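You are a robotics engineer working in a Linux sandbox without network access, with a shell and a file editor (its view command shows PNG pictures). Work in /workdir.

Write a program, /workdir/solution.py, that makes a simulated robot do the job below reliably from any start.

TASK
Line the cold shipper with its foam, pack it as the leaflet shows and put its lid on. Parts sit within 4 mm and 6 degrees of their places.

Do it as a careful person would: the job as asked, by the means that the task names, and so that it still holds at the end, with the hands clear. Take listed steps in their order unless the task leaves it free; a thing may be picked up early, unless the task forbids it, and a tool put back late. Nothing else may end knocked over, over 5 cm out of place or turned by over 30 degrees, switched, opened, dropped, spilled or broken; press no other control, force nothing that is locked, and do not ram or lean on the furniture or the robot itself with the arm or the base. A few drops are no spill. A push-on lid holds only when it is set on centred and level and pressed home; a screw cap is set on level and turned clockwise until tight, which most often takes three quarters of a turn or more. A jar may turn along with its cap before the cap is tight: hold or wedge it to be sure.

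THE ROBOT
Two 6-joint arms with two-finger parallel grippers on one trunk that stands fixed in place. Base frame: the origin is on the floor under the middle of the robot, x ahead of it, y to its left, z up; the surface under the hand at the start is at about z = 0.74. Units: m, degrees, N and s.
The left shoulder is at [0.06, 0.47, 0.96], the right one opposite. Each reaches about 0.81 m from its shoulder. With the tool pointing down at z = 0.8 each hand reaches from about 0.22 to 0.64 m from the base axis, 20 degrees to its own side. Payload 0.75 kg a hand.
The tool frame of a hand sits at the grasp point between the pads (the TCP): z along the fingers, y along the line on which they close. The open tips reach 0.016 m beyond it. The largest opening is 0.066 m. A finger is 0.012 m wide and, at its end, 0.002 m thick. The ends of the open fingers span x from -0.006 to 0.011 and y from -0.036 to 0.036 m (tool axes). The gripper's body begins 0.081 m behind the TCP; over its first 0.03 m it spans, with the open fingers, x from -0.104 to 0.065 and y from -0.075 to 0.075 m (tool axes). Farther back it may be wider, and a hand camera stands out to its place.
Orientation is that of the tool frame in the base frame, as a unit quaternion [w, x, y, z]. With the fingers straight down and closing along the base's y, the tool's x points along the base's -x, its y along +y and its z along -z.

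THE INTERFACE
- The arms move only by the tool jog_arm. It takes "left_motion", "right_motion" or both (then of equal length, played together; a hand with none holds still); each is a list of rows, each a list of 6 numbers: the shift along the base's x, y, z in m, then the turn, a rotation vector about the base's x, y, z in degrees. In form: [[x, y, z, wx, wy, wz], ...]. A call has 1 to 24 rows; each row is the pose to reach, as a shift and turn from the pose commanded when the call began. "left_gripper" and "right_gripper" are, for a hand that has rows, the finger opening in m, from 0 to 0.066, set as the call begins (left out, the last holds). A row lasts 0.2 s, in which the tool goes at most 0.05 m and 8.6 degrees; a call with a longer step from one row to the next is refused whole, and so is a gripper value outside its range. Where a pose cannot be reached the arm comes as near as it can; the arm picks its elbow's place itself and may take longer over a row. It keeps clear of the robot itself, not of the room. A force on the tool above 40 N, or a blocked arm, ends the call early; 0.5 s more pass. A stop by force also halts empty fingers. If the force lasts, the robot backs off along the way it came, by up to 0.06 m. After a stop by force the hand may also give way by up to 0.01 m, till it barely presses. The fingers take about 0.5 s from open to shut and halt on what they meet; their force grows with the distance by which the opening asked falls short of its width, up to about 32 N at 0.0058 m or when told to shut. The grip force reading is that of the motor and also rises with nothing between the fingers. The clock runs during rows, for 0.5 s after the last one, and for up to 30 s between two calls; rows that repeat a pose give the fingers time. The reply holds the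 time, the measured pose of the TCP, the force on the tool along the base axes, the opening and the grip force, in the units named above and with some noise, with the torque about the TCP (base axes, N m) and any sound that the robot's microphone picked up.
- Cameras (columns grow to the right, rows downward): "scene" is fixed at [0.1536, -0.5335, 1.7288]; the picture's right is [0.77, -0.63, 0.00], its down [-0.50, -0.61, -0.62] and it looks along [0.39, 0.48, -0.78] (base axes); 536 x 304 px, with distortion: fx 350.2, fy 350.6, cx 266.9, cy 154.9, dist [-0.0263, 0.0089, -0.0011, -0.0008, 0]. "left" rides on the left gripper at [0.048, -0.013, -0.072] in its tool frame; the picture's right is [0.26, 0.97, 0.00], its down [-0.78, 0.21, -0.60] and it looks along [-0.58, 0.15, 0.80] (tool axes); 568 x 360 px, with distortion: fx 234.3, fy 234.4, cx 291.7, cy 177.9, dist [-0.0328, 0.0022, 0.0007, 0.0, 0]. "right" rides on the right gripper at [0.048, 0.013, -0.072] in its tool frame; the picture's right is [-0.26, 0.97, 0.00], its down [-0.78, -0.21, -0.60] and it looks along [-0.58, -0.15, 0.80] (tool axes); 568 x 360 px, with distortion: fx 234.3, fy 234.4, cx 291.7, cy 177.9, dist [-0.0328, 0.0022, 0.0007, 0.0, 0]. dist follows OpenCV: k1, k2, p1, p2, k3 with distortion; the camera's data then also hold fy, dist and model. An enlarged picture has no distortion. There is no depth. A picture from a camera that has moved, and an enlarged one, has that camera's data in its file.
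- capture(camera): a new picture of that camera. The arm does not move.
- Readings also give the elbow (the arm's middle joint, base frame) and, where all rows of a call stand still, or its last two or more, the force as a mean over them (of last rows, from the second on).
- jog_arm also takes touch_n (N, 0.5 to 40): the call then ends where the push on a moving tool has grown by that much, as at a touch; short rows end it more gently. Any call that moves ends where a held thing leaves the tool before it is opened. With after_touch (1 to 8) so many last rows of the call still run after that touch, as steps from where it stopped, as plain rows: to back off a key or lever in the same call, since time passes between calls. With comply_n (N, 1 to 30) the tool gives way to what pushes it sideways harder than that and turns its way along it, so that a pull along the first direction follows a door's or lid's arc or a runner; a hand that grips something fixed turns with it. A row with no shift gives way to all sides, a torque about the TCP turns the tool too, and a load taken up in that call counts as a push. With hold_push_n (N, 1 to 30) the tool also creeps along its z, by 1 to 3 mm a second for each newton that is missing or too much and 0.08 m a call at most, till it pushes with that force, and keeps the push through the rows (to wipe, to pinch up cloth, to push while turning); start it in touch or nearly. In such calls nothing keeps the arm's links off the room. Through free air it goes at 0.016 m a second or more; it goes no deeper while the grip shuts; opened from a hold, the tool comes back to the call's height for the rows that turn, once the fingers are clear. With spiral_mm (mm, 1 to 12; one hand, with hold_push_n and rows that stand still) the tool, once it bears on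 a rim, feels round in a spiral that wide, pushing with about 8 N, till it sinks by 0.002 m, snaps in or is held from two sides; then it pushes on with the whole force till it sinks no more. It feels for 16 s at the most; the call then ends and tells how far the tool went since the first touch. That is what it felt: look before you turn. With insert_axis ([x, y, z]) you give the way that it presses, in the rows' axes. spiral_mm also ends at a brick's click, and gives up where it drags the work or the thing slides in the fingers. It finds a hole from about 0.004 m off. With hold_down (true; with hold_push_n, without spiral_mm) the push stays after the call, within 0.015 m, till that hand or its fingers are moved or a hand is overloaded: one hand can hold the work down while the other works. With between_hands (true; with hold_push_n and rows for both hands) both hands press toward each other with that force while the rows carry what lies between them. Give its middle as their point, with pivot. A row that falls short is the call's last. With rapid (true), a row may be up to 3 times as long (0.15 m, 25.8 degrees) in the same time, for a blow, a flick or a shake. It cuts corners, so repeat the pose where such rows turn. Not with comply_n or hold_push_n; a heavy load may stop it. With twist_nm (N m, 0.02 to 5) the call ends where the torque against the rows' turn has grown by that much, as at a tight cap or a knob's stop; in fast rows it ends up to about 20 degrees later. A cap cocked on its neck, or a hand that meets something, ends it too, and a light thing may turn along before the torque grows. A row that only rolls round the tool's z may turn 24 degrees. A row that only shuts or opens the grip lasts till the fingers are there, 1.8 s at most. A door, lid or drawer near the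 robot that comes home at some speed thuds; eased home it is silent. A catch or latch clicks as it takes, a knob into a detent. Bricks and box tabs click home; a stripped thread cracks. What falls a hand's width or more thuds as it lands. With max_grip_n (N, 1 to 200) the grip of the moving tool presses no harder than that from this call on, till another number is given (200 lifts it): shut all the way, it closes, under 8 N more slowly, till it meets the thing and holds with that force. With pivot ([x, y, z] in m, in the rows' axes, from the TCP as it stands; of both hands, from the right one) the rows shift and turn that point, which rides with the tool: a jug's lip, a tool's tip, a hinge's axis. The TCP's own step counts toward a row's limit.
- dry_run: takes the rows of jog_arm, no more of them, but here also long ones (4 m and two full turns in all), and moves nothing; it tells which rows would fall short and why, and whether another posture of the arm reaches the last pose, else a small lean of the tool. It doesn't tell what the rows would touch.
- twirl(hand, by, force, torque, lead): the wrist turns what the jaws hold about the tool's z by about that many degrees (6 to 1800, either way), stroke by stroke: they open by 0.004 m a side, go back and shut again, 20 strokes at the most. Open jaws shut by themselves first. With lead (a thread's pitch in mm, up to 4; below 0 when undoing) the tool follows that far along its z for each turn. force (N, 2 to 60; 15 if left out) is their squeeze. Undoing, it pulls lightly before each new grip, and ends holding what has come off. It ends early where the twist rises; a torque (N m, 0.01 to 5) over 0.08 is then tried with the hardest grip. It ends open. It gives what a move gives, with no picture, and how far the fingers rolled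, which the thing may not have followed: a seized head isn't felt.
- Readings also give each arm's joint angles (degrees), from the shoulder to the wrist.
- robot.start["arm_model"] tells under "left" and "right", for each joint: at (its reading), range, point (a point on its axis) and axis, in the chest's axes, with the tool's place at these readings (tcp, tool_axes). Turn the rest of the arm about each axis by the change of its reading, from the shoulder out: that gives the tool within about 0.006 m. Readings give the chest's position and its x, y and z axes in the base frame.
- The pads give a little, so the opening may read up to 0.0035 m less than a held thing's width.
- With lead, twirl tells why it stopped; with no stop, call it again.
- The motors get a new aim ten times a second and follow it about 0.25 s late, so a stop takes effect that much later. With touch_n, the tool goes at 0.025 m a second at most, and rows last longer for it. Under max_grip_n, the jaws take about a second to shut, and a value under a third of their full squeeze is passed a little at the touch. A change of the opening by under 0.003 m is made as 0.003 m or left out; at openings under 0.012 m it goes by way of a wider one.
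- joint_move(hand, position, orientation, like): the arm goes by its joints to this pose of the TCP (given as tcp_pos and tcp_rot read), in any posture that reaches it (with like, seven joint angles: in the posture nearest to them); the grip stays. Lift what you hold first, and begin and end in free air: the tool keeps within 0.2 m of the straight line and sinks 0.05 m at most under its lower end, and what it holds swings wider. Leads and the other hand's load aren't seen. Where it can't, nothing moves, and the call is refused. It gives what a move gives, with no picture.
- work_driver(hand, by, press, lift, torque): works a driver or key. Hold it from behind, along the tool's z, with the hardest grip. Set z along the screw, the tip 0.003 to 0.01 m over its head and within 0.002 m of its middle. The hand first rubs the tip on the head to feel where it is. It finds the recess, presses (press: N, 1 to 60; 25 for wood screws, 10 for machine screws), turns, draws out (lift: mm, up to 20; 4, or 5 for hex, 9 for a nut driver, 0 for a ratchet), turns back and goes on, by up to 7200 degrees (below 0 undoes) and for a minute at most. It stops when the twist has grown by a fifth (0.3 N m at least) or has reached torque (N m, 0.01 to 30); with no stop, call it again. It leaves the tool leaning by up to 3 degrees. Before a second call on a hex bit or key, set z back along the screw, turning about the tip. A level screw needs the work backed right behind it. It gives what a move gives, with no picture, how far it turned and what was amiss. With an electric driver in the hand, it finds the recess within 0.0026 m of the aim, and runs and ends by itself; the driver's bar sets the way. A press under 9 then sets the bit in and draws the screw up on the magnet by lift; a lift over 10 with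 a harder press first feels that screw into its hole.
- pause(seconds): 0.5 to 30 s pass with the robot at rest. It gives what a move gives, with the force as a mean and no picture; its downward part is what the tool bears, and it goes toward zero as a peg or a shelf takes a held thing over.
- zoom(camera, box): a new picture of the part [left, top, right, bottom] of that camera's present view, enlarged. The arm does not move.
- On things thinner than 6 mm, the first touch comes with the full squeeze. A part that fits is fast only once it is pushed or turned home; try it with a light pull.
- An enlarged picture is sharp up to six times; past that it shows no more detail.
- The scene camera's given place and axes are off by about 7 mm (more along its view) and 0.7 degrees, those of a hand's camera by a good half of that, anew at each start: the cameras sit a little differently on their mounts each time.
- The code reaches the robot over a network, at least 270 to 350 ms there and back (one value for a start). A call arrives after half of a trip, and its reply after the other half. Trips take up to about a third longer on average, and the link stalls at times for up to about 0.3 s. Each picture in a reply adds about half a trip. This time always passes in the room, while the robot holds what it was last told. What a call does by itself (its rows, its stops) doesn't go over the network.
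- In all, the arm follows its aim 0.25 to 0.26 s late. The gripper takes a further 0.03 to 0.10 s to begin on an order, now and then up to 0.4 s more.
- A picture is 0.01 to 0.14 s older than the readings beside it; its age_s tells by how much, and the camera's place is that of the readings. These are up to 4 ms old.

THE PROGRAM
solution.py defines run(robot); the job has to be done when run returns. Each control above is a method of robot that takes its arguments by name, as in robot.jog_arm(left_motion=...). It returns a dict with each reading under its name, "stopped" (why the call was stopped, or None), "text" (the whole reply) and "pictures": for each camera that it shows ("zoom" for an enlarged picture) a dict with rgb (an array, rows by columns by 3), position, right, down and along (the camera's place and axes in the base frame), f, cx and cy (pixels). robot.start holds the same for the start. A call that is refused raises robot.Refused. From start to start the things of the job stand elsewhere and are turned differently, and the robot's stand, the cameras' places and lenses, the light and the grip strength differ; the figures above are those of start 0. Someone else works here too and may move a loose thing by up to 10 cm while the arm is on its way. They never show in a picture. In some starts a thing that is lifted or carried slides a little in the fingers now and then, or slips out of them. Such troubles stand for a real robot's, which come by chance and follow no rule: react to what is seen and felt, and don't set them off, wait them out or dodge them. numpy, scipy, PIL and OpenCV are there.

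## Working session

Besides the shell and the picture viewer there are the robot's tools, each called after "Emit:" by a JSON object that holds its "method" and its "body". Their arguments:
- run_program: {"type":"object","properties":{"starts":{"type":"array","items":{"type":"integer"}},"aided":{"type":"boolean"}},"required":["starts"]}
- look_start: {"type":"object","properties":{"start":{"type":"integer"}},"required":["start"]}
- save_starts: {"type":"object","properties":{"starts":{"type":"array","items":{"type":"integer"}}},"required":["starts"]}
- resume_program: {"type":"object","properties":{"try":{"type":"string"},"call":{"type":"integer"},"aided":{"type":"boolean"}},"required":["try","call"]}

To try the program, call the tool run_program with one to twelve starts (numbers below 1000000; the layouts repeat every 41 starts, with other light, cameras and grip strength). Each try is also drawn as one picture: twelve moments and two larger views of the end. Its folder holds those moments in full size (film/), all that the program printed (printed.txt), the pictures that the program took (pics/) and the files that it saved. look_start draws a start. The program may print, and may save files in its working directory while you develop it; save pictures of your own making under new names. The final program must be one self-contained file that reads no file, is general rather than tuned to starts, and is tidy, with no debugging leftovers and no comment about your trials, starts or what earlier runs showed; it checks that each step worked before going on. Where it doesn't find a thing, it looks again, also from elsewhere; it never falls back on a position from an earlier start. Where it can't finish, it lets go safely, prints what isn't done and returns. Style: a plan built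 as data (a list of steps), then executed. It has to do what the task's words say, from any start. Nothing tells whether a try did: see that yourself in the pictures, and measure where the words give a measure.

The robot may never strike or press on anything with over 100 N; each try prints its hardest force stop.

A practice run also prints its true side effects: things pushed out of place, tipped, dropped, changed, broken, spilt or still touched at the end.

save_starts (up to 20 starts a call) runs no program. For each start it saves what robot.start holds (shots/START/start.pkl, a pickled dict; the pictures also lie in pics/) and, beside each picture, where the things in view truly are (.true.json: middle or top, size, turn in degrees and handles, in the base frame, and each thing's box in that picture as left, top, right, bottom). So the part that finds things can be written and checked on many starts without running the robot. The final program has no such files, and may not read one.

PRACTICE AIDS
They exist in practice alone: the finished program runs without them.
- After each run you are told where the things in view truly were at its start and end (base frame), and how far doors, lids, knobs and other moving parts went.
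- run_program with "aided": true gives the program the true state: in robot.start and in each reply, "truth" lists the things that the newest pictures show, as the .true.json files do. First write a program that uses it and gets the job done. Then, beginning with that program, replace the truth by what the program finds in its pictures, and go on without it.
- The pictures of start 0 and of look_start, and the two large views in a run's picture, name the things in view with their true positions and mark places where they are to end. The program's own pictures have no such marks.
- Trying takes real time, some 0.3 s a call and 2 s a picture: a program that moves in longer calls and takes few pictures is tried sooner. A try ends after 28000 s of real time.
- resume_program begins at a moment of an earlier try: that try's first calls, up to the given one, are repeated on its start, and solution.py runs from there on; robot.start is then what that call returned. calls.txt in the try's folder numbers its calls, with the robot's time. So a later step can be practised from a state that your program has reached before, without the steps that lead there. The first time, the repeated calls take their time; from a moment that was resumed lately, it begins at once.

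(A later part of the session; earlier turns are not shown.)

```bash
cd /workdir && wc -l src/*.py && cat src/a_head.py src/b_arm.py
```

```text
   94 src/a_head.py
  140 src/b_arm.py
   83 src/c_shapes.py
   78 src/d_parts.py
   83 src/e_picture.py
  217 src/f_belief.py
  201 src/g_track.py
  102 src/h_search.py
  205 src/i_hand.py
  227 src/j_world.py
  165 src/k_choice.py
  218 src/l_job.py
 1813 total
"""Line a cold shipper with foam, pack it as its leaflet shows and put the lid on."""
from collections import namedtuple
from itertools import product

import cv2
import numpy as np
from scipy import ndimage
from scipy.spatial import ConvexHull
from scipy.spatial.distance import cdist
from scipy.spatial.transform import Rotation

DEG = np.pi / 180
MM = 0.001
TABLE = 0.74
HANDS = ("left", "right")


# ---------------------------------------------------------------- rigid poses

def rot(vector):
    return cv2.Rodrigues(np.asarray(vector, float))[0]


def rotvec(matrix):
    return Rotation.from_matrix(matrix).as_rotvec()


def pose(position=(0, 0, 0), axes=None):
    T = np.eye(4)
    T[:3, 3] = position
    if axes is not None:
        T[:3, :3] = axes
    return T


def flat(x, y, yaw, z=TABLE):
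    return pose((x, y, z), rot((0, 0, yaw)))


def inv(T):
    return pose(-T[:3, :3].T @ T[:3, 3], T[:3, :3].T)


def apply(T, points):
    return np.asarray(points, float) @ T[:3, :3].T + T[:3, 3]


def moved(T, step):
    """T shifted by step[:3] and turned about its own origin by step[3:], in base axes."""
    return pose(T[:3, 3] + step[:3], rot(step[3:]) @ T[:3, :3])


def between(A, B):
    """The step that takes pose A to pose B."""
    return np.r_[B[:3, 3] - A[:3, 3], rotvec(B[:3, :3] @ A[:3, :3].T)]


def distance(A, B):
    """How far apart two poses are, a radian counting as a tenth of a metre."""
    return np.linalg.norm(between(A, B) * np.repeat([1, 0.1], 3))


def raised(T, height):
    return pose((0, 0, height)) @ T


def yaw_of(T):
    return np.arctan2(T[1, 0] - T[0, 1], T[0, 0] + T[1, 1])


def wrap(angle, period=2 * np.pi):
    return (angle + period / 2) % period - period / 2


def unit(vector):
    vector = np.asarray(vector, float)
    return vector / np.maximum(np.linalg.norm(vector, axis=-1, keepdims=True), 1e-12)


def excess(value, free, scale):
    return (np.maximum(value - free, 0) / scale) ** 2


def grid(*axes):
    return np.stack(np.meshgrid(*axes, indexing="ij"), -1).reshape(-1, len(axes))


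DOWN = np.diag([-1.0, 1.0, -1.0])


def tool_pose(position, heading=0.0, lean=0.0):
    """Fingers down with the camera facing `heading`; `lean` swings the tips that way."""
    return pose(position, rot((0, 0, heading)) @ rot((0, -lean, 0)) @ DOWN)


# ---------------------------------------------------------------- the arms

class Trouble(Exception):
    """A step did not work out."""


JOINTS = [0, 1, 3, 4, 5, 6]
OPEN = 0.066
ARM_RADIUS = 0.045
WRIST = 0.2    # from the wrist to the tool's centre
REACH = 0.596  # from the shoulder to the wrist, at most


class Arm:
    """Kinematics and readings of one arm."""

    def __init__(self, hand, start):
        model = start["arm_model"][hand]
        chest = np.round(start["chest position"], 2)
        self.hand = hand
        self.zero = np.array(model["at"])[JOINTS] * DEG
        self.limits = np.array(model["range"])[JOINTS] * DEG + [4 * DEG, -4 * DEG]
        self.limits[2, 0] = 24 * DEG
        self.limits[4, 0] = 12 * DEG
        self.points = np.array(model["point"])[JOINTS] + chest
        self.axes = unit(np.array(model["axis"])[JOINTS])
        self.shoulder = self.points[1]
        axes = Rotation.from_matrix(np.array(model["tool_axes"]).T).as_matrix()
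        self.home = pose(np.array(model["tcp"]) + chest, axes)
        self.command = self.home.copy()
        self.read(start)

    def chain(self, q):
        """Tool pose, and a point on each joint's axis with that axis."""
        R, t, points, axes = np.eye(3), np.zeros(3), [], []
        for point, axis, angle in zip(self.points, self.axes, q - self.zero):
            points.append(R @ point + t)
            axes.append(R @ axis)
            R = R @ rot(axis * angle)
            t = points[-1] - R @ point
        return pose(t, R) @ self.home, np.array(points), np.array(axes)

    def fk(self, q):
        return self.chain(q)[0]

    def jacobian(self, q):
        T, points, axes = self.chain(q)
        return T, np.c_[np.cross(axes, T[:3, 3] - points), axes].T

    def seed(self, T):
        """Rough joint angles for a pose, with the elbow up and the wrist bent down."""
        wrist = apply(T @ inv(self.home), self.points[4]) - self.shoulder
        upper, fore = np.linalg.norm(self.points[[2, 4]] - self.points[[1, 2]], axis=1)
        half = np.arccos(min(np.linalg.norm(wrist) / (upper + fore), 0.985))
        slope = np.arctan2(np.hypot(*wrist[:2]), wrist[2])
        bearing = np.arctan2(wrist[1], wrist[0])
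        sense = np.sign(self.axes[0, 2])
        roll = wrap(bearing - yaw_of(T @ pose(axes=DOWN)))
        crank = 11.3 * DEG
        return np.array([sense * bearing, slope - half - crank, 2 * half + crank, 0,
                         max(np.pi - slope - half, 0.5), sense * roll])

    def ik(self, T, q=None):
        """Joint angles that read as pose T, or None."""
        q = self.seed(T) if q is None else q.copy()
        for _ in range(25):
            here, J = self.jacobian(q)
            error = between(here, T)
            if np.abs(error).max() < 2e-5:
                q[5] = wrap(q[5])
                return q
            step = np.linalg.solve(J.T @ J + 1e-6 * np.eye(6), J.T @ error)
            q += step * min(1, 0.35 / np.abs(step).max())
            q[2] = max(q[2], 15 * DEG)
        return None

    def allows(self, q):
        return np.all(q >= self.limits[:, 0]) and np.all(q <= self.limits[:, 1])

    def read(self, reply):
        """Blend the rounded readings into precise joint angles."""
        angles = np.array(reply[self.hand + "_joint angles"])[JOINTS] * DEG
        w, *xyz = reply[self.hand + "_tcp_rot"]
        told = pose(reply[self.hand + "_tcp_pos"], Rotation.from_quat([*xyz, w]).as_matrix())
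        T, J = self.jacobian(angles)
        weight = 1 / np.repeat([0.15 * MM, 0.12 * DEG], 3)
        A = np.r_[J * weight[:, None], np.eye(6) / (0.04 * DEG)]
        b = np.r_[between(T, told) * weight, np.zeros(6)]
        self.q = angles + np.linalg.lstsq(A, b, rcond=None)[0]
        self.reading = self.fk(self.q)
        self.width = reply[self.hand + "_width"]


class Lag:
    """How far an arm's soft joints trail their commands, by sag, friction and a load's weight."""

    SAG = np.array([0, -1.22, -0.55, 0, -0.03, 0])
    FRICTION = np.array([0.29, 0.85, 0.43, 0.15, 0.09, 0.38])
    DOUBT = np.array([0.04, 0.15, 0.15, 0.05, 0.08, 0.05])
    STIFFNESS = np.array([60, 220, 290, 60, 100, 15])  # N m a radian
    SCATTER = np.r_[np.array([0.6, 0.6, 1.0]) * MM, np.full(3, 0.16 * DEG)]

    def __init__(self, arm):
        self.arm, self.rest, self.side = arm, arm.q, np.zeros(6)
        self.weights = np.r_[self.SAG * DEG, self.FRICTION * DEG, 0]
        self.cov = np.diag(np.r_[self.DOUBT * DEG, self.DOUBT * DEG, 0] ** 2)

    def terms(self, q, side):
        T, points, axes = self.arm.chain(q)
        scale = np.array([1, np.hypot(*(points[4] - points[1])[:2]) / 0.5, 1, 1, 1, 1])
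        lever = np.cross(axes, T[:3, 3] - points)[:, 2]
        return np.c_[np.diag(scale), np.diag(scale * side), lever / self.STIFFNESS]

    def carry(self, weight):
        self.weights[-1] = weight
        self.cov[-1] = self.cov[:, -1] = 0
        self.cov[-1, -1] = (0.5 * weight) ** 2

    def neutral(self):
        """The command that leaves the arm where it is without pushing on anything."""
        self.rest, self.side = self.arm.q, np.zeros(6)
        return self.arm.fk(self.lead(self.rest))

    def lead(self, q):
        """The command that takes the joints on to q."""
        self.side = np.clip(self.side + (q - self.rest) / (0.03 * DEG), -1, 1)
        self.rest = q
        return q + self.terms(q, self.side) @ self.weights

    def learn(self, command, way):
        """Refine the weights from where a move through free air has ended."""
        terms, J = self.terms(self.arm.q, self.side), self.arm.jacobian(self.arm.q)[1]
        self.cov[:6, :6] += np.diag(self.DOUBT * DEG) ** 2 * min(0.05 + way, 0.6)
        H, miss = J @ terms, J @ (command - self.arm.q - terms @ self.weights)
        trust = np.linalg.inv(H @ self.cov @ H.T + np.diag(self.SCATTER ** 2))
        gain = self.cov @ H.T @ trust / max(1, miss @ trust @ miss / 25)
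        self.weights = self.weights + gain @ miss
        self.cov = self.cov - gain @ H @ self.cov
        self.rest = command - terms @ self.weights
```

```bash
cd /workdir && cat src/l_job.py
```

```text
# ---------------------------------------------------------------- the plan

class Step:
    """One part into its seat, given in the shipper's frame as x, y, z (mm) and a turn (degrees).

    `edges` are the heights over the seat at which the part's foot passes close by something;
    down to the last one it keeps `inward` millimetres away from the wall."""

    def __init__(self, title, kind, seat, edges, inward=0, press=2):
        *place, turn = seat
        self.title, self.kind, self.press = title, kind, press
        self.seat = pose(np.array(place) * MM, rot((0, 0, turn * DEG)))
        x, y = -inward * np.sign(place[:2])
        self.gates = MM * np.array([(x, y, edge) for edge in edges[:-1]] + [(0, 0, edges[-1])])


PLAN = [
    Step("lay the floor pad in", PAD, (0, 0, 4, 0), [78]),
    Step("stand the first long panel in", LONG, (0, 59.5, 16, 0), [66, 10], inward=4),
    Step("stand the second long panel in", LONG, (0, -59.5, 16, 0), [66, 10], inward=4),
    Step("stand the first short panel in", SHORT, (105.5, 0, 16, 90), [96, 10], inward=4),
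    Step("stand the second short panel in", SHORT, (-105.5, 0, 16, 90), [96, 10], inward=4),
    Step("put the first ice brick in its slot", BRICK, (80, 0, 16, 90), [96, 10], inward=3),
    Step("put the second ice brick in its slot", BRICK, (-80, 0, 16, 90), [96, 10], inward=3),
    Step("put the first jar in its pocket", JAR, (36, 0, 16, 0), [96, 10]),
    Step("put the second jar in its pocket", JAR, (-36, 0, 16, 0), [96, 10]),
    Step("put the lid on", LID, (0, 0, 84, 0), [28, 0], press=8),
]


# ---------------------------------------------------------------- doing the steps

TOLERANCE = np.array([3.2 * MM, 4.5 * DEG])
SETTLING = spread((0.5, 0.1, 0.5), (0.3, 0.7, 0.3))
SLIDING = spread((5, 0.5, 6), (1.5, 8, 1.5))


class Job:
    """Works through the plan, checking each step and trying again where one did not work."""

    def __init__(self, robot):
        self.world = World(robot)
        self.chooser = Chooser(self.world)
        self.done = {}

    def remaining(self):
        """The steps that are left, each with the part that it is to use."""
        parts = [thing for thing in self.world.things if thing not in self.done.values()]
        parts.sort(key=lambda thing: 0 if thing.parent is self.world.rack else
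                   np.linalg.norm(thing.middle() - self.world.shipper.middle()) - 2)
        pairs = []
        for step in PLAN[len(self.done):]:
            pairs.append((step, next(thing for thing in parts if thing.kind is step.kind)))
            parts.remove(pairs[-1][1])
        return pairs

    def grasp(self, thing, hold):
        """Close a hand on a thing, having looked at it from close by."""
        world, hand, host = self.world, hold.hand, thing.parent or thing

        def aim(height=0.0):
            return raised(thing.world() @ hold.tool, height)

        def look(tolerance):
            before = aim()
            world.locate(host, world.pictures(hand, host))
            if distance(before, aim()) > tolerance:
                raise Trouble(f"the {thing.name} has been moved")

        depth = thing.points()[:, 2].max() - apply(aim(), hand.OUTLINE)[:, 2].min()
        world.travel(hand, aim(depth + 0.04), OPEN)
        look(0.025)
        hand.glide(aim(depth + 0.015), opening=hold.grip.width + ROOM)
        hand.settle(aim(depth + 5 * MM), 2 * MM)
        if hand.glide(aim(), free=False)[2] < -6 * MM:
            raise Trouble(f"the fingers did not get down around the {thing.name}")
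        if not world.track(host, [world.capture(hand.camera)], NUDGE, quality=0.65):
            look(0.008)
        if np.linalg.norm(between(hand.tool.world(), aim())[:3]) > 2.5 * MM:
            hand.glide(aim(), free=False)
        self.origin = thing.parent, thing.local
        hand.close(thing, hold, 15 if thing is world.shipper else 200)

    def lift(self, thing, hold):
        self.grasp(thing, hold)
        hold.hand.glide(raised(hold.hand.tool.world(), 0.025))

    def check_load(self, hand, *pictures):
        """See how the load sits in the fingers; it may have slid."""
        if not self.world.track(hand.load, pictures, SETTLING, SLIDING, about=hand.pinch()):
            print(f"cannot see the {hand.load.name} in the hand")

    def release(self, hand, host=None):
        """Let go of the load where it is, in the shipper or on the bench, and rise clear of it."""
        thing = hand.load
        T = thing.world()
        hand.open(hand.hold.grip.width + ROOM)
        if host:
            thing.put(inv(host.world()) @ T, spread(1.5, 1.5), host)
        else:
            thing.put(flat(*T[:2, 3], yaw_of(T)), on_bench(3, 2))
        hand.glide(hand.above(hand.tool.world(), (host or thing).points()[:, 2].max() + 0.025))
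        self.world.locate(host or thing, self.world.pictures(hand, host or thing))

    def slide(self, hold, spot):
        hand, shipper = hold.hand, self.world.shipper
        self.grasp(shipper, hold)
        self.world.make_room(hand, spot @ inv(shipper.local))
        hand.glide(raised(spot @ inv(shipper.local), 1 * MM), free=False)
        self.release(hand)

    def set_down(self, hand, spot):
        thing = hand.load
        self.world.travel(hand, raised(spot @ inv(thing.local), 0.02))
        self.check_load(hand, self.world.capture(hand.camera))
        hand.glide(raised(spot @ inv(thing.local), -4 * MM), hand.CREEP, free=False)
        self.release(hand)

    def insert(self, hand, step):
        """Lower the load into its seat past each edge, looking and feeling on the way."""
        world, thing, shipper = self.world, hand.load, self.world.shipper
        seat = self.chooser.seat(step, hand.hold)
        pad = self.done[PLAN[0]] if step.kind in (BRICK, JAR) else None

        def aim(gate, height):
            frame = pad.world() @ inv(self.nearest_seat(PLAN[0], pad)) if pad else shipper.world()
            return raised(frame @ pose(gate) @ seat @ inv(thing.local), height)

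        def look():
            before, pictures = shipper.middle(), world.pictures(hand, shipper, thing)
            world.locate(shipper, pictures)
            if np.linalg.norm(shipper.middle() - before) > 0.02:
                raise Trouble("the shipper has been moved")
            self.check_load(hand, *pictures)

        world.travel(hand, aim(step.gates[0], 0.02))
        world.watch(hand.other, (shipper.world() @ seat)[:3, 3])
        look()
        for gate in step.gates:
            hand.glide(aim(gate, 7 * MM), free=False)
            for _ in range(3):
                before = aim(gate, 0)
                look()
                hand.settle(aim(gate, 4 * MM))
                if distance(before, aim(gate, 0)) < 2 * MM:
                    break
            hand.lower(aim(gate, -min(0.016, gate[2])))
        hand.glide(aim((0, 0, 0), -2 * MM), free=False)
        hand.push(step.press)
        self.release(hand, shipper)

    @staticmethod
    def nearest_seat(step, thing):
        return min(step.seat @ twins(step.kind), key=lambda seat: distance(seat, thing.local))

    def misfit(self, step, thing):
        """How far the middle of a part in the shipper is from its place, and how far it is turned."""
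        middle = pose(thing.kind.size * (0, 0, 0.5))
        off = between(self.nearest_seat(step, thing) @ middle, thing.local @ middle)
        return np.linalg.norm(off[:3]), np.linalg.norm(off[3:5] if step.kind is JAR else off[3:])

    def seated(self, step, thing):
        return thing.parent is self.world.shipper and np.all(self.misfit(step, thing) < TOLERANCE)

    def advance(self, remaining):
        """Do the next thing that brings the first of the remaining steps nearer."""
        step, thing = remaining[0]
        for hand in self.world.hands:
            if hand.load is thing:
                return self.insert(hand, step)
        direct, relayed = np.ravel(self.chooser.ways(step, thing, self.world.shipper.world()[None]))
        if not self.slid or min(direct, relayed) >= NEVER:
            if slide := self.chooser.slide(remaining):
                self.slide(*slide)
            self.slid = True
            if slide:
                return None
        if direct < min(relayed, NEVER):
            hold = self.chooser.direct(step, thing)
            self.lift(thing, hold)
            self.insert(hold.hand, step)
        elif relayed < NEVER:
            hold, spot = self.chooser.relay(step, thing)
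            self.lift(thing, hold)
            self.set_down(hold.hand, spot)
        else:
            raise Trouble(f"no hand can bring the {thing.name} to its seat")

    def work(self):
        for hand in self.world.hands:
            hand.anchor()
        self.world.survey()
        self.slid = False
        for step in PLAN:
            remaining = self.remaining()
            thing = remaining[0][1]
            for _ in range(4):
                try:
                    self.advance(remaining)
                except Trouble as trouble:
                    print(trouble)
                    for hand in self.world.hands:
                        if hand.load is None:
                            hand.open(hand.arm.width + ROOM)
                        hand.glide(hand.above(hand.tool.world(), TABLE + 0.13))
                    if not all(thing.solids for thing in self.world.things):
                        self.world.survey()
                if self.seated(step, thing):
                    self.done[step] = thing
                    break
            else:
                raise Trouble("gave up")


def run(robot):
    Job(robot).work()
```

```bash
cd /workdir && cat src/j_world.py src/i_hand.py
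```

```text
# ---------------------------------------------------------------- looking at the bench

WORK_AREA = (0.22, 0.86), (-0.56, 0.58)
NUDGE = on_bench(1.5, 0.7)
SHOVE = on_bench(12, 6)
ANYWHERE = on_bench(30, 10)
ELBOW_ROOM = 0.21
DRIFT = spread(0.3, 0.015)


class World:
    """The hands, the cameras and the things, and the looking that keeps track of them."""

    def __init__(self, robot):
        self.robot, self.belief, self.bench = robot, Belief(), Bench()
        self.hands = left, right = [Hand(robot, self.belief, name) for name in HANDS]
        left.other, right.other = right, left
        self.scene = Frame(self.belief, "scene", camera_pose(robot.start["pictures"]["scene"]),
                           spread((6, 6, 10), 0.6))
        self.lenses = {camera: Picture(robot.start["pictures"][camera.name], camera)
                       for camera in (self.scene, left.camera, right.camera)}
        kinds = SHIPPER, RACK, PAD, LID, BRICK, BRICK, JAR, JAR, LONG, LONG, SHORT, SHORT
        self.things = [Thing(self.belief, kind.name, kind) for kind in kinds]
        self.shipper, self.rack = self.things[:2]
        for thing, (x, y) in zip(self.things[-4:], RACK_SLOTS.values()):
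            thing.put(pose((x * MM, y * MM, 0)), spread((0.6, 0.6, 0.2), (0.5, 0.1, 0.4)), self.rack)

    def standing(self, without=None):
        """The things that are known to stand on the bench."""
        return [thing for thing in self.things
                if thing.solids and thing.parent is None and thing is not without]

    def holder(self, thing):
        return next((hand for hand in self.hands if hand.load is thing), None)

    def capture(self, camera):
        picture = Picture(self.robot.capture(camera=camera.name)["pictures"][camera.name], camera)
        self.scene.blur(DRIFT)
        for hand in self.hands:
            hand.tool.blur(DRIFT / 2)
            if hand.camera is camera and hand.load is None:
                fit = Fit(self.belief, hand.fingers, [picture])
                if fit.good():
                    fit.accept()
        return picture

    def zoom(self, camera, *things, margin=0.03):
        """An enlarged picture of some things, in a list that is empty if they are out of view."""
        lens, points = self.lenses[camera], np.concatenate([thing.points() for thing in things])
        pixels = lens.project(points)
        room = margin * lens.f[0] / np.linalg.norm(points.mean(0) - camera.world()[:3, 3])
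        low, high = np.clip([pixels.min(0) - room, pixels.max(0) + room], 0, lens.size).astype(int)
        if np.min(high - low) < 16:
            return []
        reply = self.robot.zoom(camera=camera.name, box=[*low.tolist(), *high.tolist()])
        return [Picture(reply["pictures"]["zoom"], camera)]

    def track(self, thing, pictures, *doubts, about=None, quality=0.55):
        """Fit a thing to pictures, with each added doubt in turn till it fits well."""
        cov, best, about = self.belief.cov, None, thing.level() if about is None else about
        for doubt in doubts or [spread(0, 0)]:
            self.belief.cov = cov.copy()
            thing.blur(doubt * (thing is not self.rack), about)
            fit = Fit(self.belief, thing.family(), pictures)
            if fit.good(quality) and (best is None or fit.quality > best[0].quality + 0.08):
                best = fit, self.belief.cov
            if fit.good(0.8):
                break
        self.belief.cov = best[1] if best else cov
        if best:
            best[0].accept()
        return best is not None

    def overlaps(self, thing):
        """Whether the middle of a thing lies where another one stands."""
        for other in self.standing(thing):
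            hull = cv2.convexHull(other.points()[:, :2].astype(np.float32))
            if cv2.pointPolygonTest(hull, thing.middle()[:2].tolist(), True) > -5 * MM:
                return True
        return False

    def search(self, thing, picture, region=WORK_AREA, rest=np.eye(4)):
        """Look for a thing all over a picture; its edges have to confirm what its colours hint.

        Returns its pose and a closer picture of it, or None. The belief stays as it was."""
        belief, heading, found = self.belief, yaw_of(thing.world()), []
        saved = thing.local, thing.parent, belief.cov.copy(), bool(thing.solids)
        thing.put(thing.local, ANYWHERE, about=inv(rest))
        thing.show()
        poses, spots = likely_poses(thing, picture, region, rest, heading), 0
        while poses and spots < 4 and not found:
            near = [np.linalg.norm(T[:3, 3] - poses[0][:3, 3]) < 0.035 for T in poses]
            tries, poses = ([T for T, n in zip(poses, near) if n == side] for side in (True, False))
            thing.local = tries[0]
            if self.overlaps(thing) or likeness(thing, picture) < 0.2:
                continue
            spots += 1
            closer = self.zoom(picture.camera, thing, margin=0.04)
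            for thing.local in tries[:3]:
                fit = Fit(belief, thing.family(), closer, within=0.008)
                belief.trial = fit.trial
                if fit.good(0.66) and likeness(thing, picture) > 0.35 and not self.overlaps(thing):
                    found.append((fit.quality, len(found), thing.world(), closer))
                belief.trial = np.zeros(len(fit.trial))
                if found and fit.quality > 0.9:
                    break
        thing.local, thing.parent, belief.cov, known = saved
        thing.show(known)
        return max(found)[2:] if found else None

    def adopt(self, thing, T, pictures):
        """Believe that a thing stands where a search has found it."""
        thing.put(T, spread(0, 0))
        thing.blur(ANYWHERE, thing.level())
        thing.show()
        fit = Fit(self.belief, thing.family(), pictures, within=0)
        if fit.good():
            fit.accept()

    def floor(self, hand, T):
        """The height that a hand and its load have to keep on their way to a pose."""
        way = np.linspace(hand.tool.world()[:2, 3], T[:2, 3], 20)
        low = apply(T, hand.outline()) - T[:3, 3]
        sweep = np.linalg.norm(low[low[:, 2] < 0.11, :2], axis=1).max()
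        tops = [TABLE + (0.04 if all(thing.solids for thing in self.things) else 0.12)]
        for thing in self.standing(hand.load):
            if np.linalg.norm(way - thing.middle()[:2], axis=1).min() < thing.radius() + sweep:
                tops.append(thing.points()[:, 2].max())
        return max(tops) + 0.022

    def travel(self, hand, T, opening=None):
        """Take a hand to a pose over the things, with the other hand out of its way."""
        self.make_room(hand, T)
        hand.travel(T, self.floor(hand, T), opening)

    def make_room(self, hand, T):
        """See to it that the other hand is clear of a hand's way to a pose."""
        way = hand.tool.sweep(hand.joints(T))
        if cdist(way, hand.other.tool.sweep(hand.other.arm.q)).min() < ELBOW_ROOM - 0.02:
            self.watch(hand.other, T[:3, 3], way)

    def watch(self, hand, point, way=None):
        """Hold a hand with its camera facing a point, clear of the other arm and of its way."""
        shoulder, here = hand.arm.shoulder[:2], hand.tool.world()
        other = hand.other.tool.sweep(hand.other.arm.q)
        least = min(0.13, cdist(hand.tool.sweep(hand.arm.q), other).min() - 0.01)
        posts = grid(np.arange(0.25, 0.5, 0.04), shoulder[1] + np.arange(-0.52, 0.53, 0.04))
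        out, sight = posts - shoulder, point[:2] - posts
        radius, away = np.linalg.norm([out, sight], axis=2)
        cost = (((away - 0.3) / 0.05) ** 2 + excess(np.abs(radius - 0.42), 0.1, 0.04)
                - np.sum(unit(out) * unit(sight), 1) + 3 * np.hypot(*(posts - here[:2, 3]).T))
        for k in np.argsort(cost):
            T = tool_pose((*posts[k], 1.0), np.arctan2(*sight[k, ::-1]), 15 * DEG)
            q = hand.tool.solve(T)
            if q is None or cdist(hand.tool.sweep(q), other).min() < least:
                continue
            there = np.r_[hand.tool.balls(q), [T[:3, 3]]]
            if cdist(there, other if way is None else way).min() > ELBOW_ROOM:
                if distance(here, T) > 0.05:
                    hand.travel(T, self.floor(hand, T), None if hand.load else OPEN)
                return
        raise Trouble(f"the {hand.name} hand cannot get out of the way")

    def views(self):
        """Pictures of the whole bench: by the scene camera, then by the hands from all over."""
        for hand in self.hands:
            side = np.sign(hand.arm.shoulder[1])
            hand.travel(tool_pose((0.24, side * 0.7, 1.02), side * 50 * DEG), TABLE + 0.2)
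        yield self.capture(self.scene)
        for x, y, heading in (0.3, 0.2, -15), (0.28, 0.38, 0), (0.45, 0.36, -70), (0.45, 0.16, 40):
            for hand in self.hands:
                side = np.sign(hand.arm.shoulder[1])
                hand.travel(tool_pose((x, side * y, 1.05), side * heading * DEG), TABLE + 0.2)
                yield self.capture(hand.camera)

    def survey(self):
        """Find every thing whose place is unknown, and map the bench."""
        for count, picture in enumerate(self.views()):
            for thing in self.standing():
                self.track(thing, [picture], quality=0.7)
            absent = set()
            for thing in self.things:
                if thing.solids or thing.parent or thing.kind in absent:
                    continue
                for rest in thing.kind.rests[:1 + (count > 0)]:
                    if found := self.search(thing, picture, rest=rest):
                        self.adopt(thing, *found)
                        break
                else:
                    absent.add(thing.kind)
            missing = sorted({thing.name for thing in self.things if not thing.solids})
            self.bench.add(picture, not missing)
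            if not missing and count >= 2:
                return
        raise Trouble("not found: " + ", ".join(missing))

    def in_view(self, camera, thing):
        """The share of a thing that a camera should see."""
        eye, lens = camera.world()[:3, 3], self.lenses[camera]
        (points, _, seen), (_, _, whole) = (sketch(thing, eye, among) for among in (None, thing.family()))
        return np.sum(lens.contains(lens.project(points[seen > 0]))) / max(np.sum(whole > 0), 1)

    def pictures(self, hand, thing, *more):
        """What a hand's own camera shows, and what the other cameras see of some things."""
        cameras = [camera for camera in (self.scene, hand.other.camera)
                   if self.in_view(camera, thing) > 0.4]
        if not cameras:
            self.watch(hand.other, thing.middle())
        return [self.capture(hand.camera)] + [picture for camera in cameras or [hand.other.camera]
                                              for picture in self.zoom(camera, thing, *more)]

    def locate(self, thing, pictures):
        """Update a standing thing from pictures, and search around if it is not in its place."""
        if self.track(thing, pictures, NUDGE, SHOVE, quality=0.72):
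            return
        region = [(middle - 0.14, middle + 0.14) for middle in thing.middle()[:2]]
        for camera in [self.scene] + [hand.camera for hand in self.hands]:
            if found := self.search(thing, self.capture(camera), region):
                if distance(found[0], thing.world()) > 0.012:
                    self.adopt(thing, *found)
                self.track(thing, pictures + found[1], NUDGE, SHOVE, quality=0.45)
                return
        if not self.track(thing, pictures, NUDGE):
            thing.show(False)
            raise Trouble(f"the {thing.name} is not where it was")


# ---------------------------------------------------------------- moving a hand

def camera_pose(data):
    axes = Rotation.from_matrix(np.c_[data["right"], data["down"], data["along"]])
    return pose(data["position"], axes.as_matrix())


def hand_points(opening):
    """Points on the fingers, and points on the gripper's body, in the tool frame."""
    def on_edges(solids):
        ends = np.concatenate([solid.body.ends for solid in solids])
        return np.unique(np.linspace(ends[:, 0], ends[:, 1], 4).reshape(-1, 3).round(5), axis=0)
    fingers = [on_edges(finger(side)) + (0, side * opening / 2, 0) for side in (-1, 1)]
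    return np.concatenate(fingers), on_edges(GRIPPER)


class Hand:
    """Moves one hand through true poses."""

    FAST, SLOW, CREEP = 0.022, 0.008, 0.004  # metres a row
    OUTLINE = np.concatenate(hand_points(OPEN))

    def __init__(self, robot, belief, name):
        self.robot, self.name, self.other = robot, name, None
        self.arm = Arm(name, robot.start)
        self.lag, self.tool = Lag(self.arm), Tool(belief, self.arm)
        self.fingers = [Frame(belief, "finger", np.eye(4), spread(0, 0), self.tool, finger(side))
                        for side in (-1, 1)]
        mount = inv(self.arm.home) @ camera_pose(robot.start["pictures"][name])
        self.camera = Frame(belief, name, mount, spread(3, 0.4), self.tool)
        self.load = self.hold = None
        self.take_in(robot.start)

    def take_in(self, reply):
        self.reply = reply
        self.arm.read(reply)
        self.tool.follow()
        for side, frame in zip((-1, 1), self.fingers):
            frame.put(pose((0, side * self.arm.width / 2, 0)), spread(0.15, 0.05), self.tool)

    def call(self, control, **arguments):
        try:
            reply = control(**arguments)
        except self.robot.Refused as refusal:
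            raise Trouble(f"a move of the {self.name} hand was refused: {refusal}") from None
        self.take_in(reply)
        self.other.take_in(reply)
        return reply

    def anchor(self):
        """Command the present pose outright, so that relative moves have a known origin."""
        T = self.lag.neutral()
        *xyz, w = Rotation.from_matrix(T[:3, :3]).as_quat().tolist()
        self.arm.command = T
        self.call(self.robot.joint_move, hand=self.name, position=T[:3, 3].tolist(),
                  orientation=[w, *xyz], like=self.reply[self.name + "_joint angles"])

    def jog(self, commands, opening=None, **options):
        """Send commanded poses, in steps and calls of a size that the robot takes."""
        poses = [self.arm.command]
        for T in commands:
            last, step = poses[-1], between(poses[-1], T)
            count = 1 + int(max(np.linalg.norm(step[:3]) / 0.048, np.linalg.norm(step[3:]) / 0.14))
            poses += [moved(last, step * (k + 1) / count) for k in range(count)]
        if opening is not None:
            options[self.name + "_gripper"] = float(np.clip(opening, 0, OPEN))
        for part in np.array_split(poses[1:], (len(poses) + 22) // 24):
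            rows = [between(self.arm.command, T) / np.repeat([1, DEG], 3) for T in part]
            options[self.name + "_motion"] = np.array(rows).tolist()
            reply = self.call(self.robot.jog_arm, **options)
            self.arm.command = part[-1]
            short = "out of reach" in reply["text"] or distance(part[-1], self.arm.reading) > 0.06
            if reply["stopped"] or short:
                self.anchor()
                raise Trouble(reply["stopped"] or f"the {self.name} hand fell short")

    def shoulder(self):
        return self.tool.parent.world()[:3, 3]

    def within_reach(self, T):
        """The pose, leant towards the shoulder by as little as the arm's length asks for."""
        to = self.shoulder() - T[:3, 3]
        far = np.linalg.norm(to)
        most = np.arccos(np.clip((WRIST ** 2 + far ** 2 - REACH ** 2) / (2 * WRIST * far), -1, 1))
        lean = max(np.arccos(-T[:3, 2] @ to / far) - most, 0)
        return moved(T, np.r_[0, 0, 0, lean * unit(np.cross(to, T[:3, 2]))])

    def joints(self, T, near=None):
        q = self.tool.solve(self.within_reach(T), near)
        if q is None:
            raise Trouble(f"the {self.name} hand cannot reach {T[:3, 3].round(3)}")
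        return q

    def line(self, T, pace):
        """Joint angles along the straight way to a pose, with a gentle start and end."""
        here, first, last = self.tool.world(), self.arm.q, self.joints(T)
        change = self.tool.at(last) @ inv(here)
        way = last - first
        rough = np.sign(self.arm.axes[0, 2]) * (way[0] - way[5])
        turn = rough + wrap(yaw_of(change) - rough)
        tilt = rotvec(rot((0, 0, -turn)) @ change[:3, :3])
        shift = T[:3, 3] - here[:3, 3]
        size = max(np.linalg.norm(shift), 0.25 * max(np.abs(way).max(), abs(turn)))
        shares = np.linspace(0, 1, 3 + int(size / pace))[1:]
        return [self.joints(pose(here[:3, 3] + t * shift,
                                 rot((0, 0, t * turn)) @ rot(t * tilt) @ here[:3, :3]),
                            first + t * way)
                for t in shares ** 2 * (3 - 2 * shares)]

    def glide(self, T, pace=SLOW, opening=None, free=True):
        """Go straight to a pose; return the step that is still missing."""
        before = self.arm.q
        commands = [self.lag.lead(q) for q in self.line(T, pace)]
        self.jog([self.arm.fk(q) for q in commands], opening)
        miss = between(self.tool.world(), self.within_reach(T))
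        if free and np.linalg.norm(miss[:3]) > 0.012:
            self.anchor()
            raise Trouble(f"the {self.name} hand was held back")
        if free:
            self.lag.learn(commands[-1], np.linalg.norm(self.arm.q - before))
        return miss

    def settle(self, T, tolerance=1.2 * MM):
        """Go to a pose through free air and correct what friction leaves over."""
        for _ in range(4):
            miss = self.glide(T)
            if np.linalg.norm(miss * [1, 1, 0.5, 0.1, 0.1, 0.1]) < tolerance:
                break

    def push(self, force, radii=(0,) * 4):
        """Press straight down with some newtons, circling round the present place meanwhile."""
        here, q = self.tool.world(), self.arm.q
        bend = force * self.lag.terms(q, self.lag.side)[:, -1]
        path = [self.joints(pose(rot((0, 0, k * 60 * DEG))[:, 0] * radius) @ here, q)
                for k, radius in enumerate(radii)]
        self.jog([self.arm.fk(self.lag.lead(q) - bend * min(1, (k + 1) / 3))
                  for k, q in enumerate(path)])

    def lower(self, T):
        """Creep down to a pose; where the load bears on an edge, feel around for the way in."""
        for radius in 0, 2 * MM, 3.5 * MM:
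            if radius:
                self.push(4, [radius] * 7 + [0])
            if self.glide(T, self.CREEP, free=False)[2] > -5 * MM:
                return
        raise Trouble(f"the {self.load.name} caught on an edge")

    def outline(self):
        """Points of the hand and its load, in the tool frame."""
        if self.load is None:
            return self.OUTLINE
        return np.r_[self.OUTLINE, apply(inv(self.tool.world()), self.load.points())]

    def above(self, T, floor):
        """The pose, raised till the hand and its load are above some height."""
        for _ in range(3):
            T = raised(T, max(0, floor - apply(self.within_reach(T), self.outline())[:, 2].min()))
        return T

    def travel(self, T, floor, opening=None):
        """Go up, across at no less than some height, and down to a pose."""
        here = self.tool.world()
        start, end = self.above(here, floor), self.above(T, floor)
        if start[2, 3] > here[2, 3] + 5 * MM:
            self.glide(start, self.FAST)
        self.glide(end, self.FAST, opening)
        if end[2, 3] > T[2, 3] + 5 * MM:
            self.glide(T, self.FAST)

    def pinch(self):
        """The pose of the place between the fingertips, in the frame of the load."""
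        return inv(self.load.local) @ pose(PINCH)

    def grips(self, hold):
        """Whether the fingers stand as far apart as they should in a hold."""
        return 0.3 * hold.grip.width < self.arm.width < hold.grip.width + 4 * MM

    def close(self, thing, hold, force):
        """Grip a thing; the fingers centre it and turn its faces flat against themselves."""
        local = inv(self.tool.world()) @ thing.world()
        self.jog([self.arm.command] * 2, 0, max_grip_n=force)
        if not self.grips(hold):
            raise Trouble(f"the fingers did not close on the {thing.name}")
        face, up = (local @ hold.tool)[:3, 1], local[:3, 2]
        turn = np.cross(face, (0, 1, 0)) if hold.grip.plane else np.cross(up, unit(up * (1, 0, 1)))
        point = apply(local @ hold.tool, PINCH)
        local = pose(point * (1, 0, 1), rot(turn)) @ pose(-point) @ local
        self.load, self.hold, thing.local = thing, hold, local
        self.bear(thing.kind.weight)
        squashed = thing.kind.soft_axis is not None
        thing.put(local, spread((1, 0.4, 1.2), (1, 1.5, 1), 0.08 * squashed), self.tool, self.pinch())
        thing.squash = squashed * min(self.arm.width / hold.grip.width - 1, 0)

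    def open(self, opening):
        """Stop pressing and open the fingers."""
        self.bear(0)
        self.load = self.hold = None
        self.jog([self.lag.neutral()] * 3, opening)

    def bear(self, weight):
        """A change of load bends the arm a little."""
        self.tool.blur(Tool.WOBBLE * min(abs(weight - self.lag.weights[-1]), 1.5))
        self.lag.carry(weight)
```

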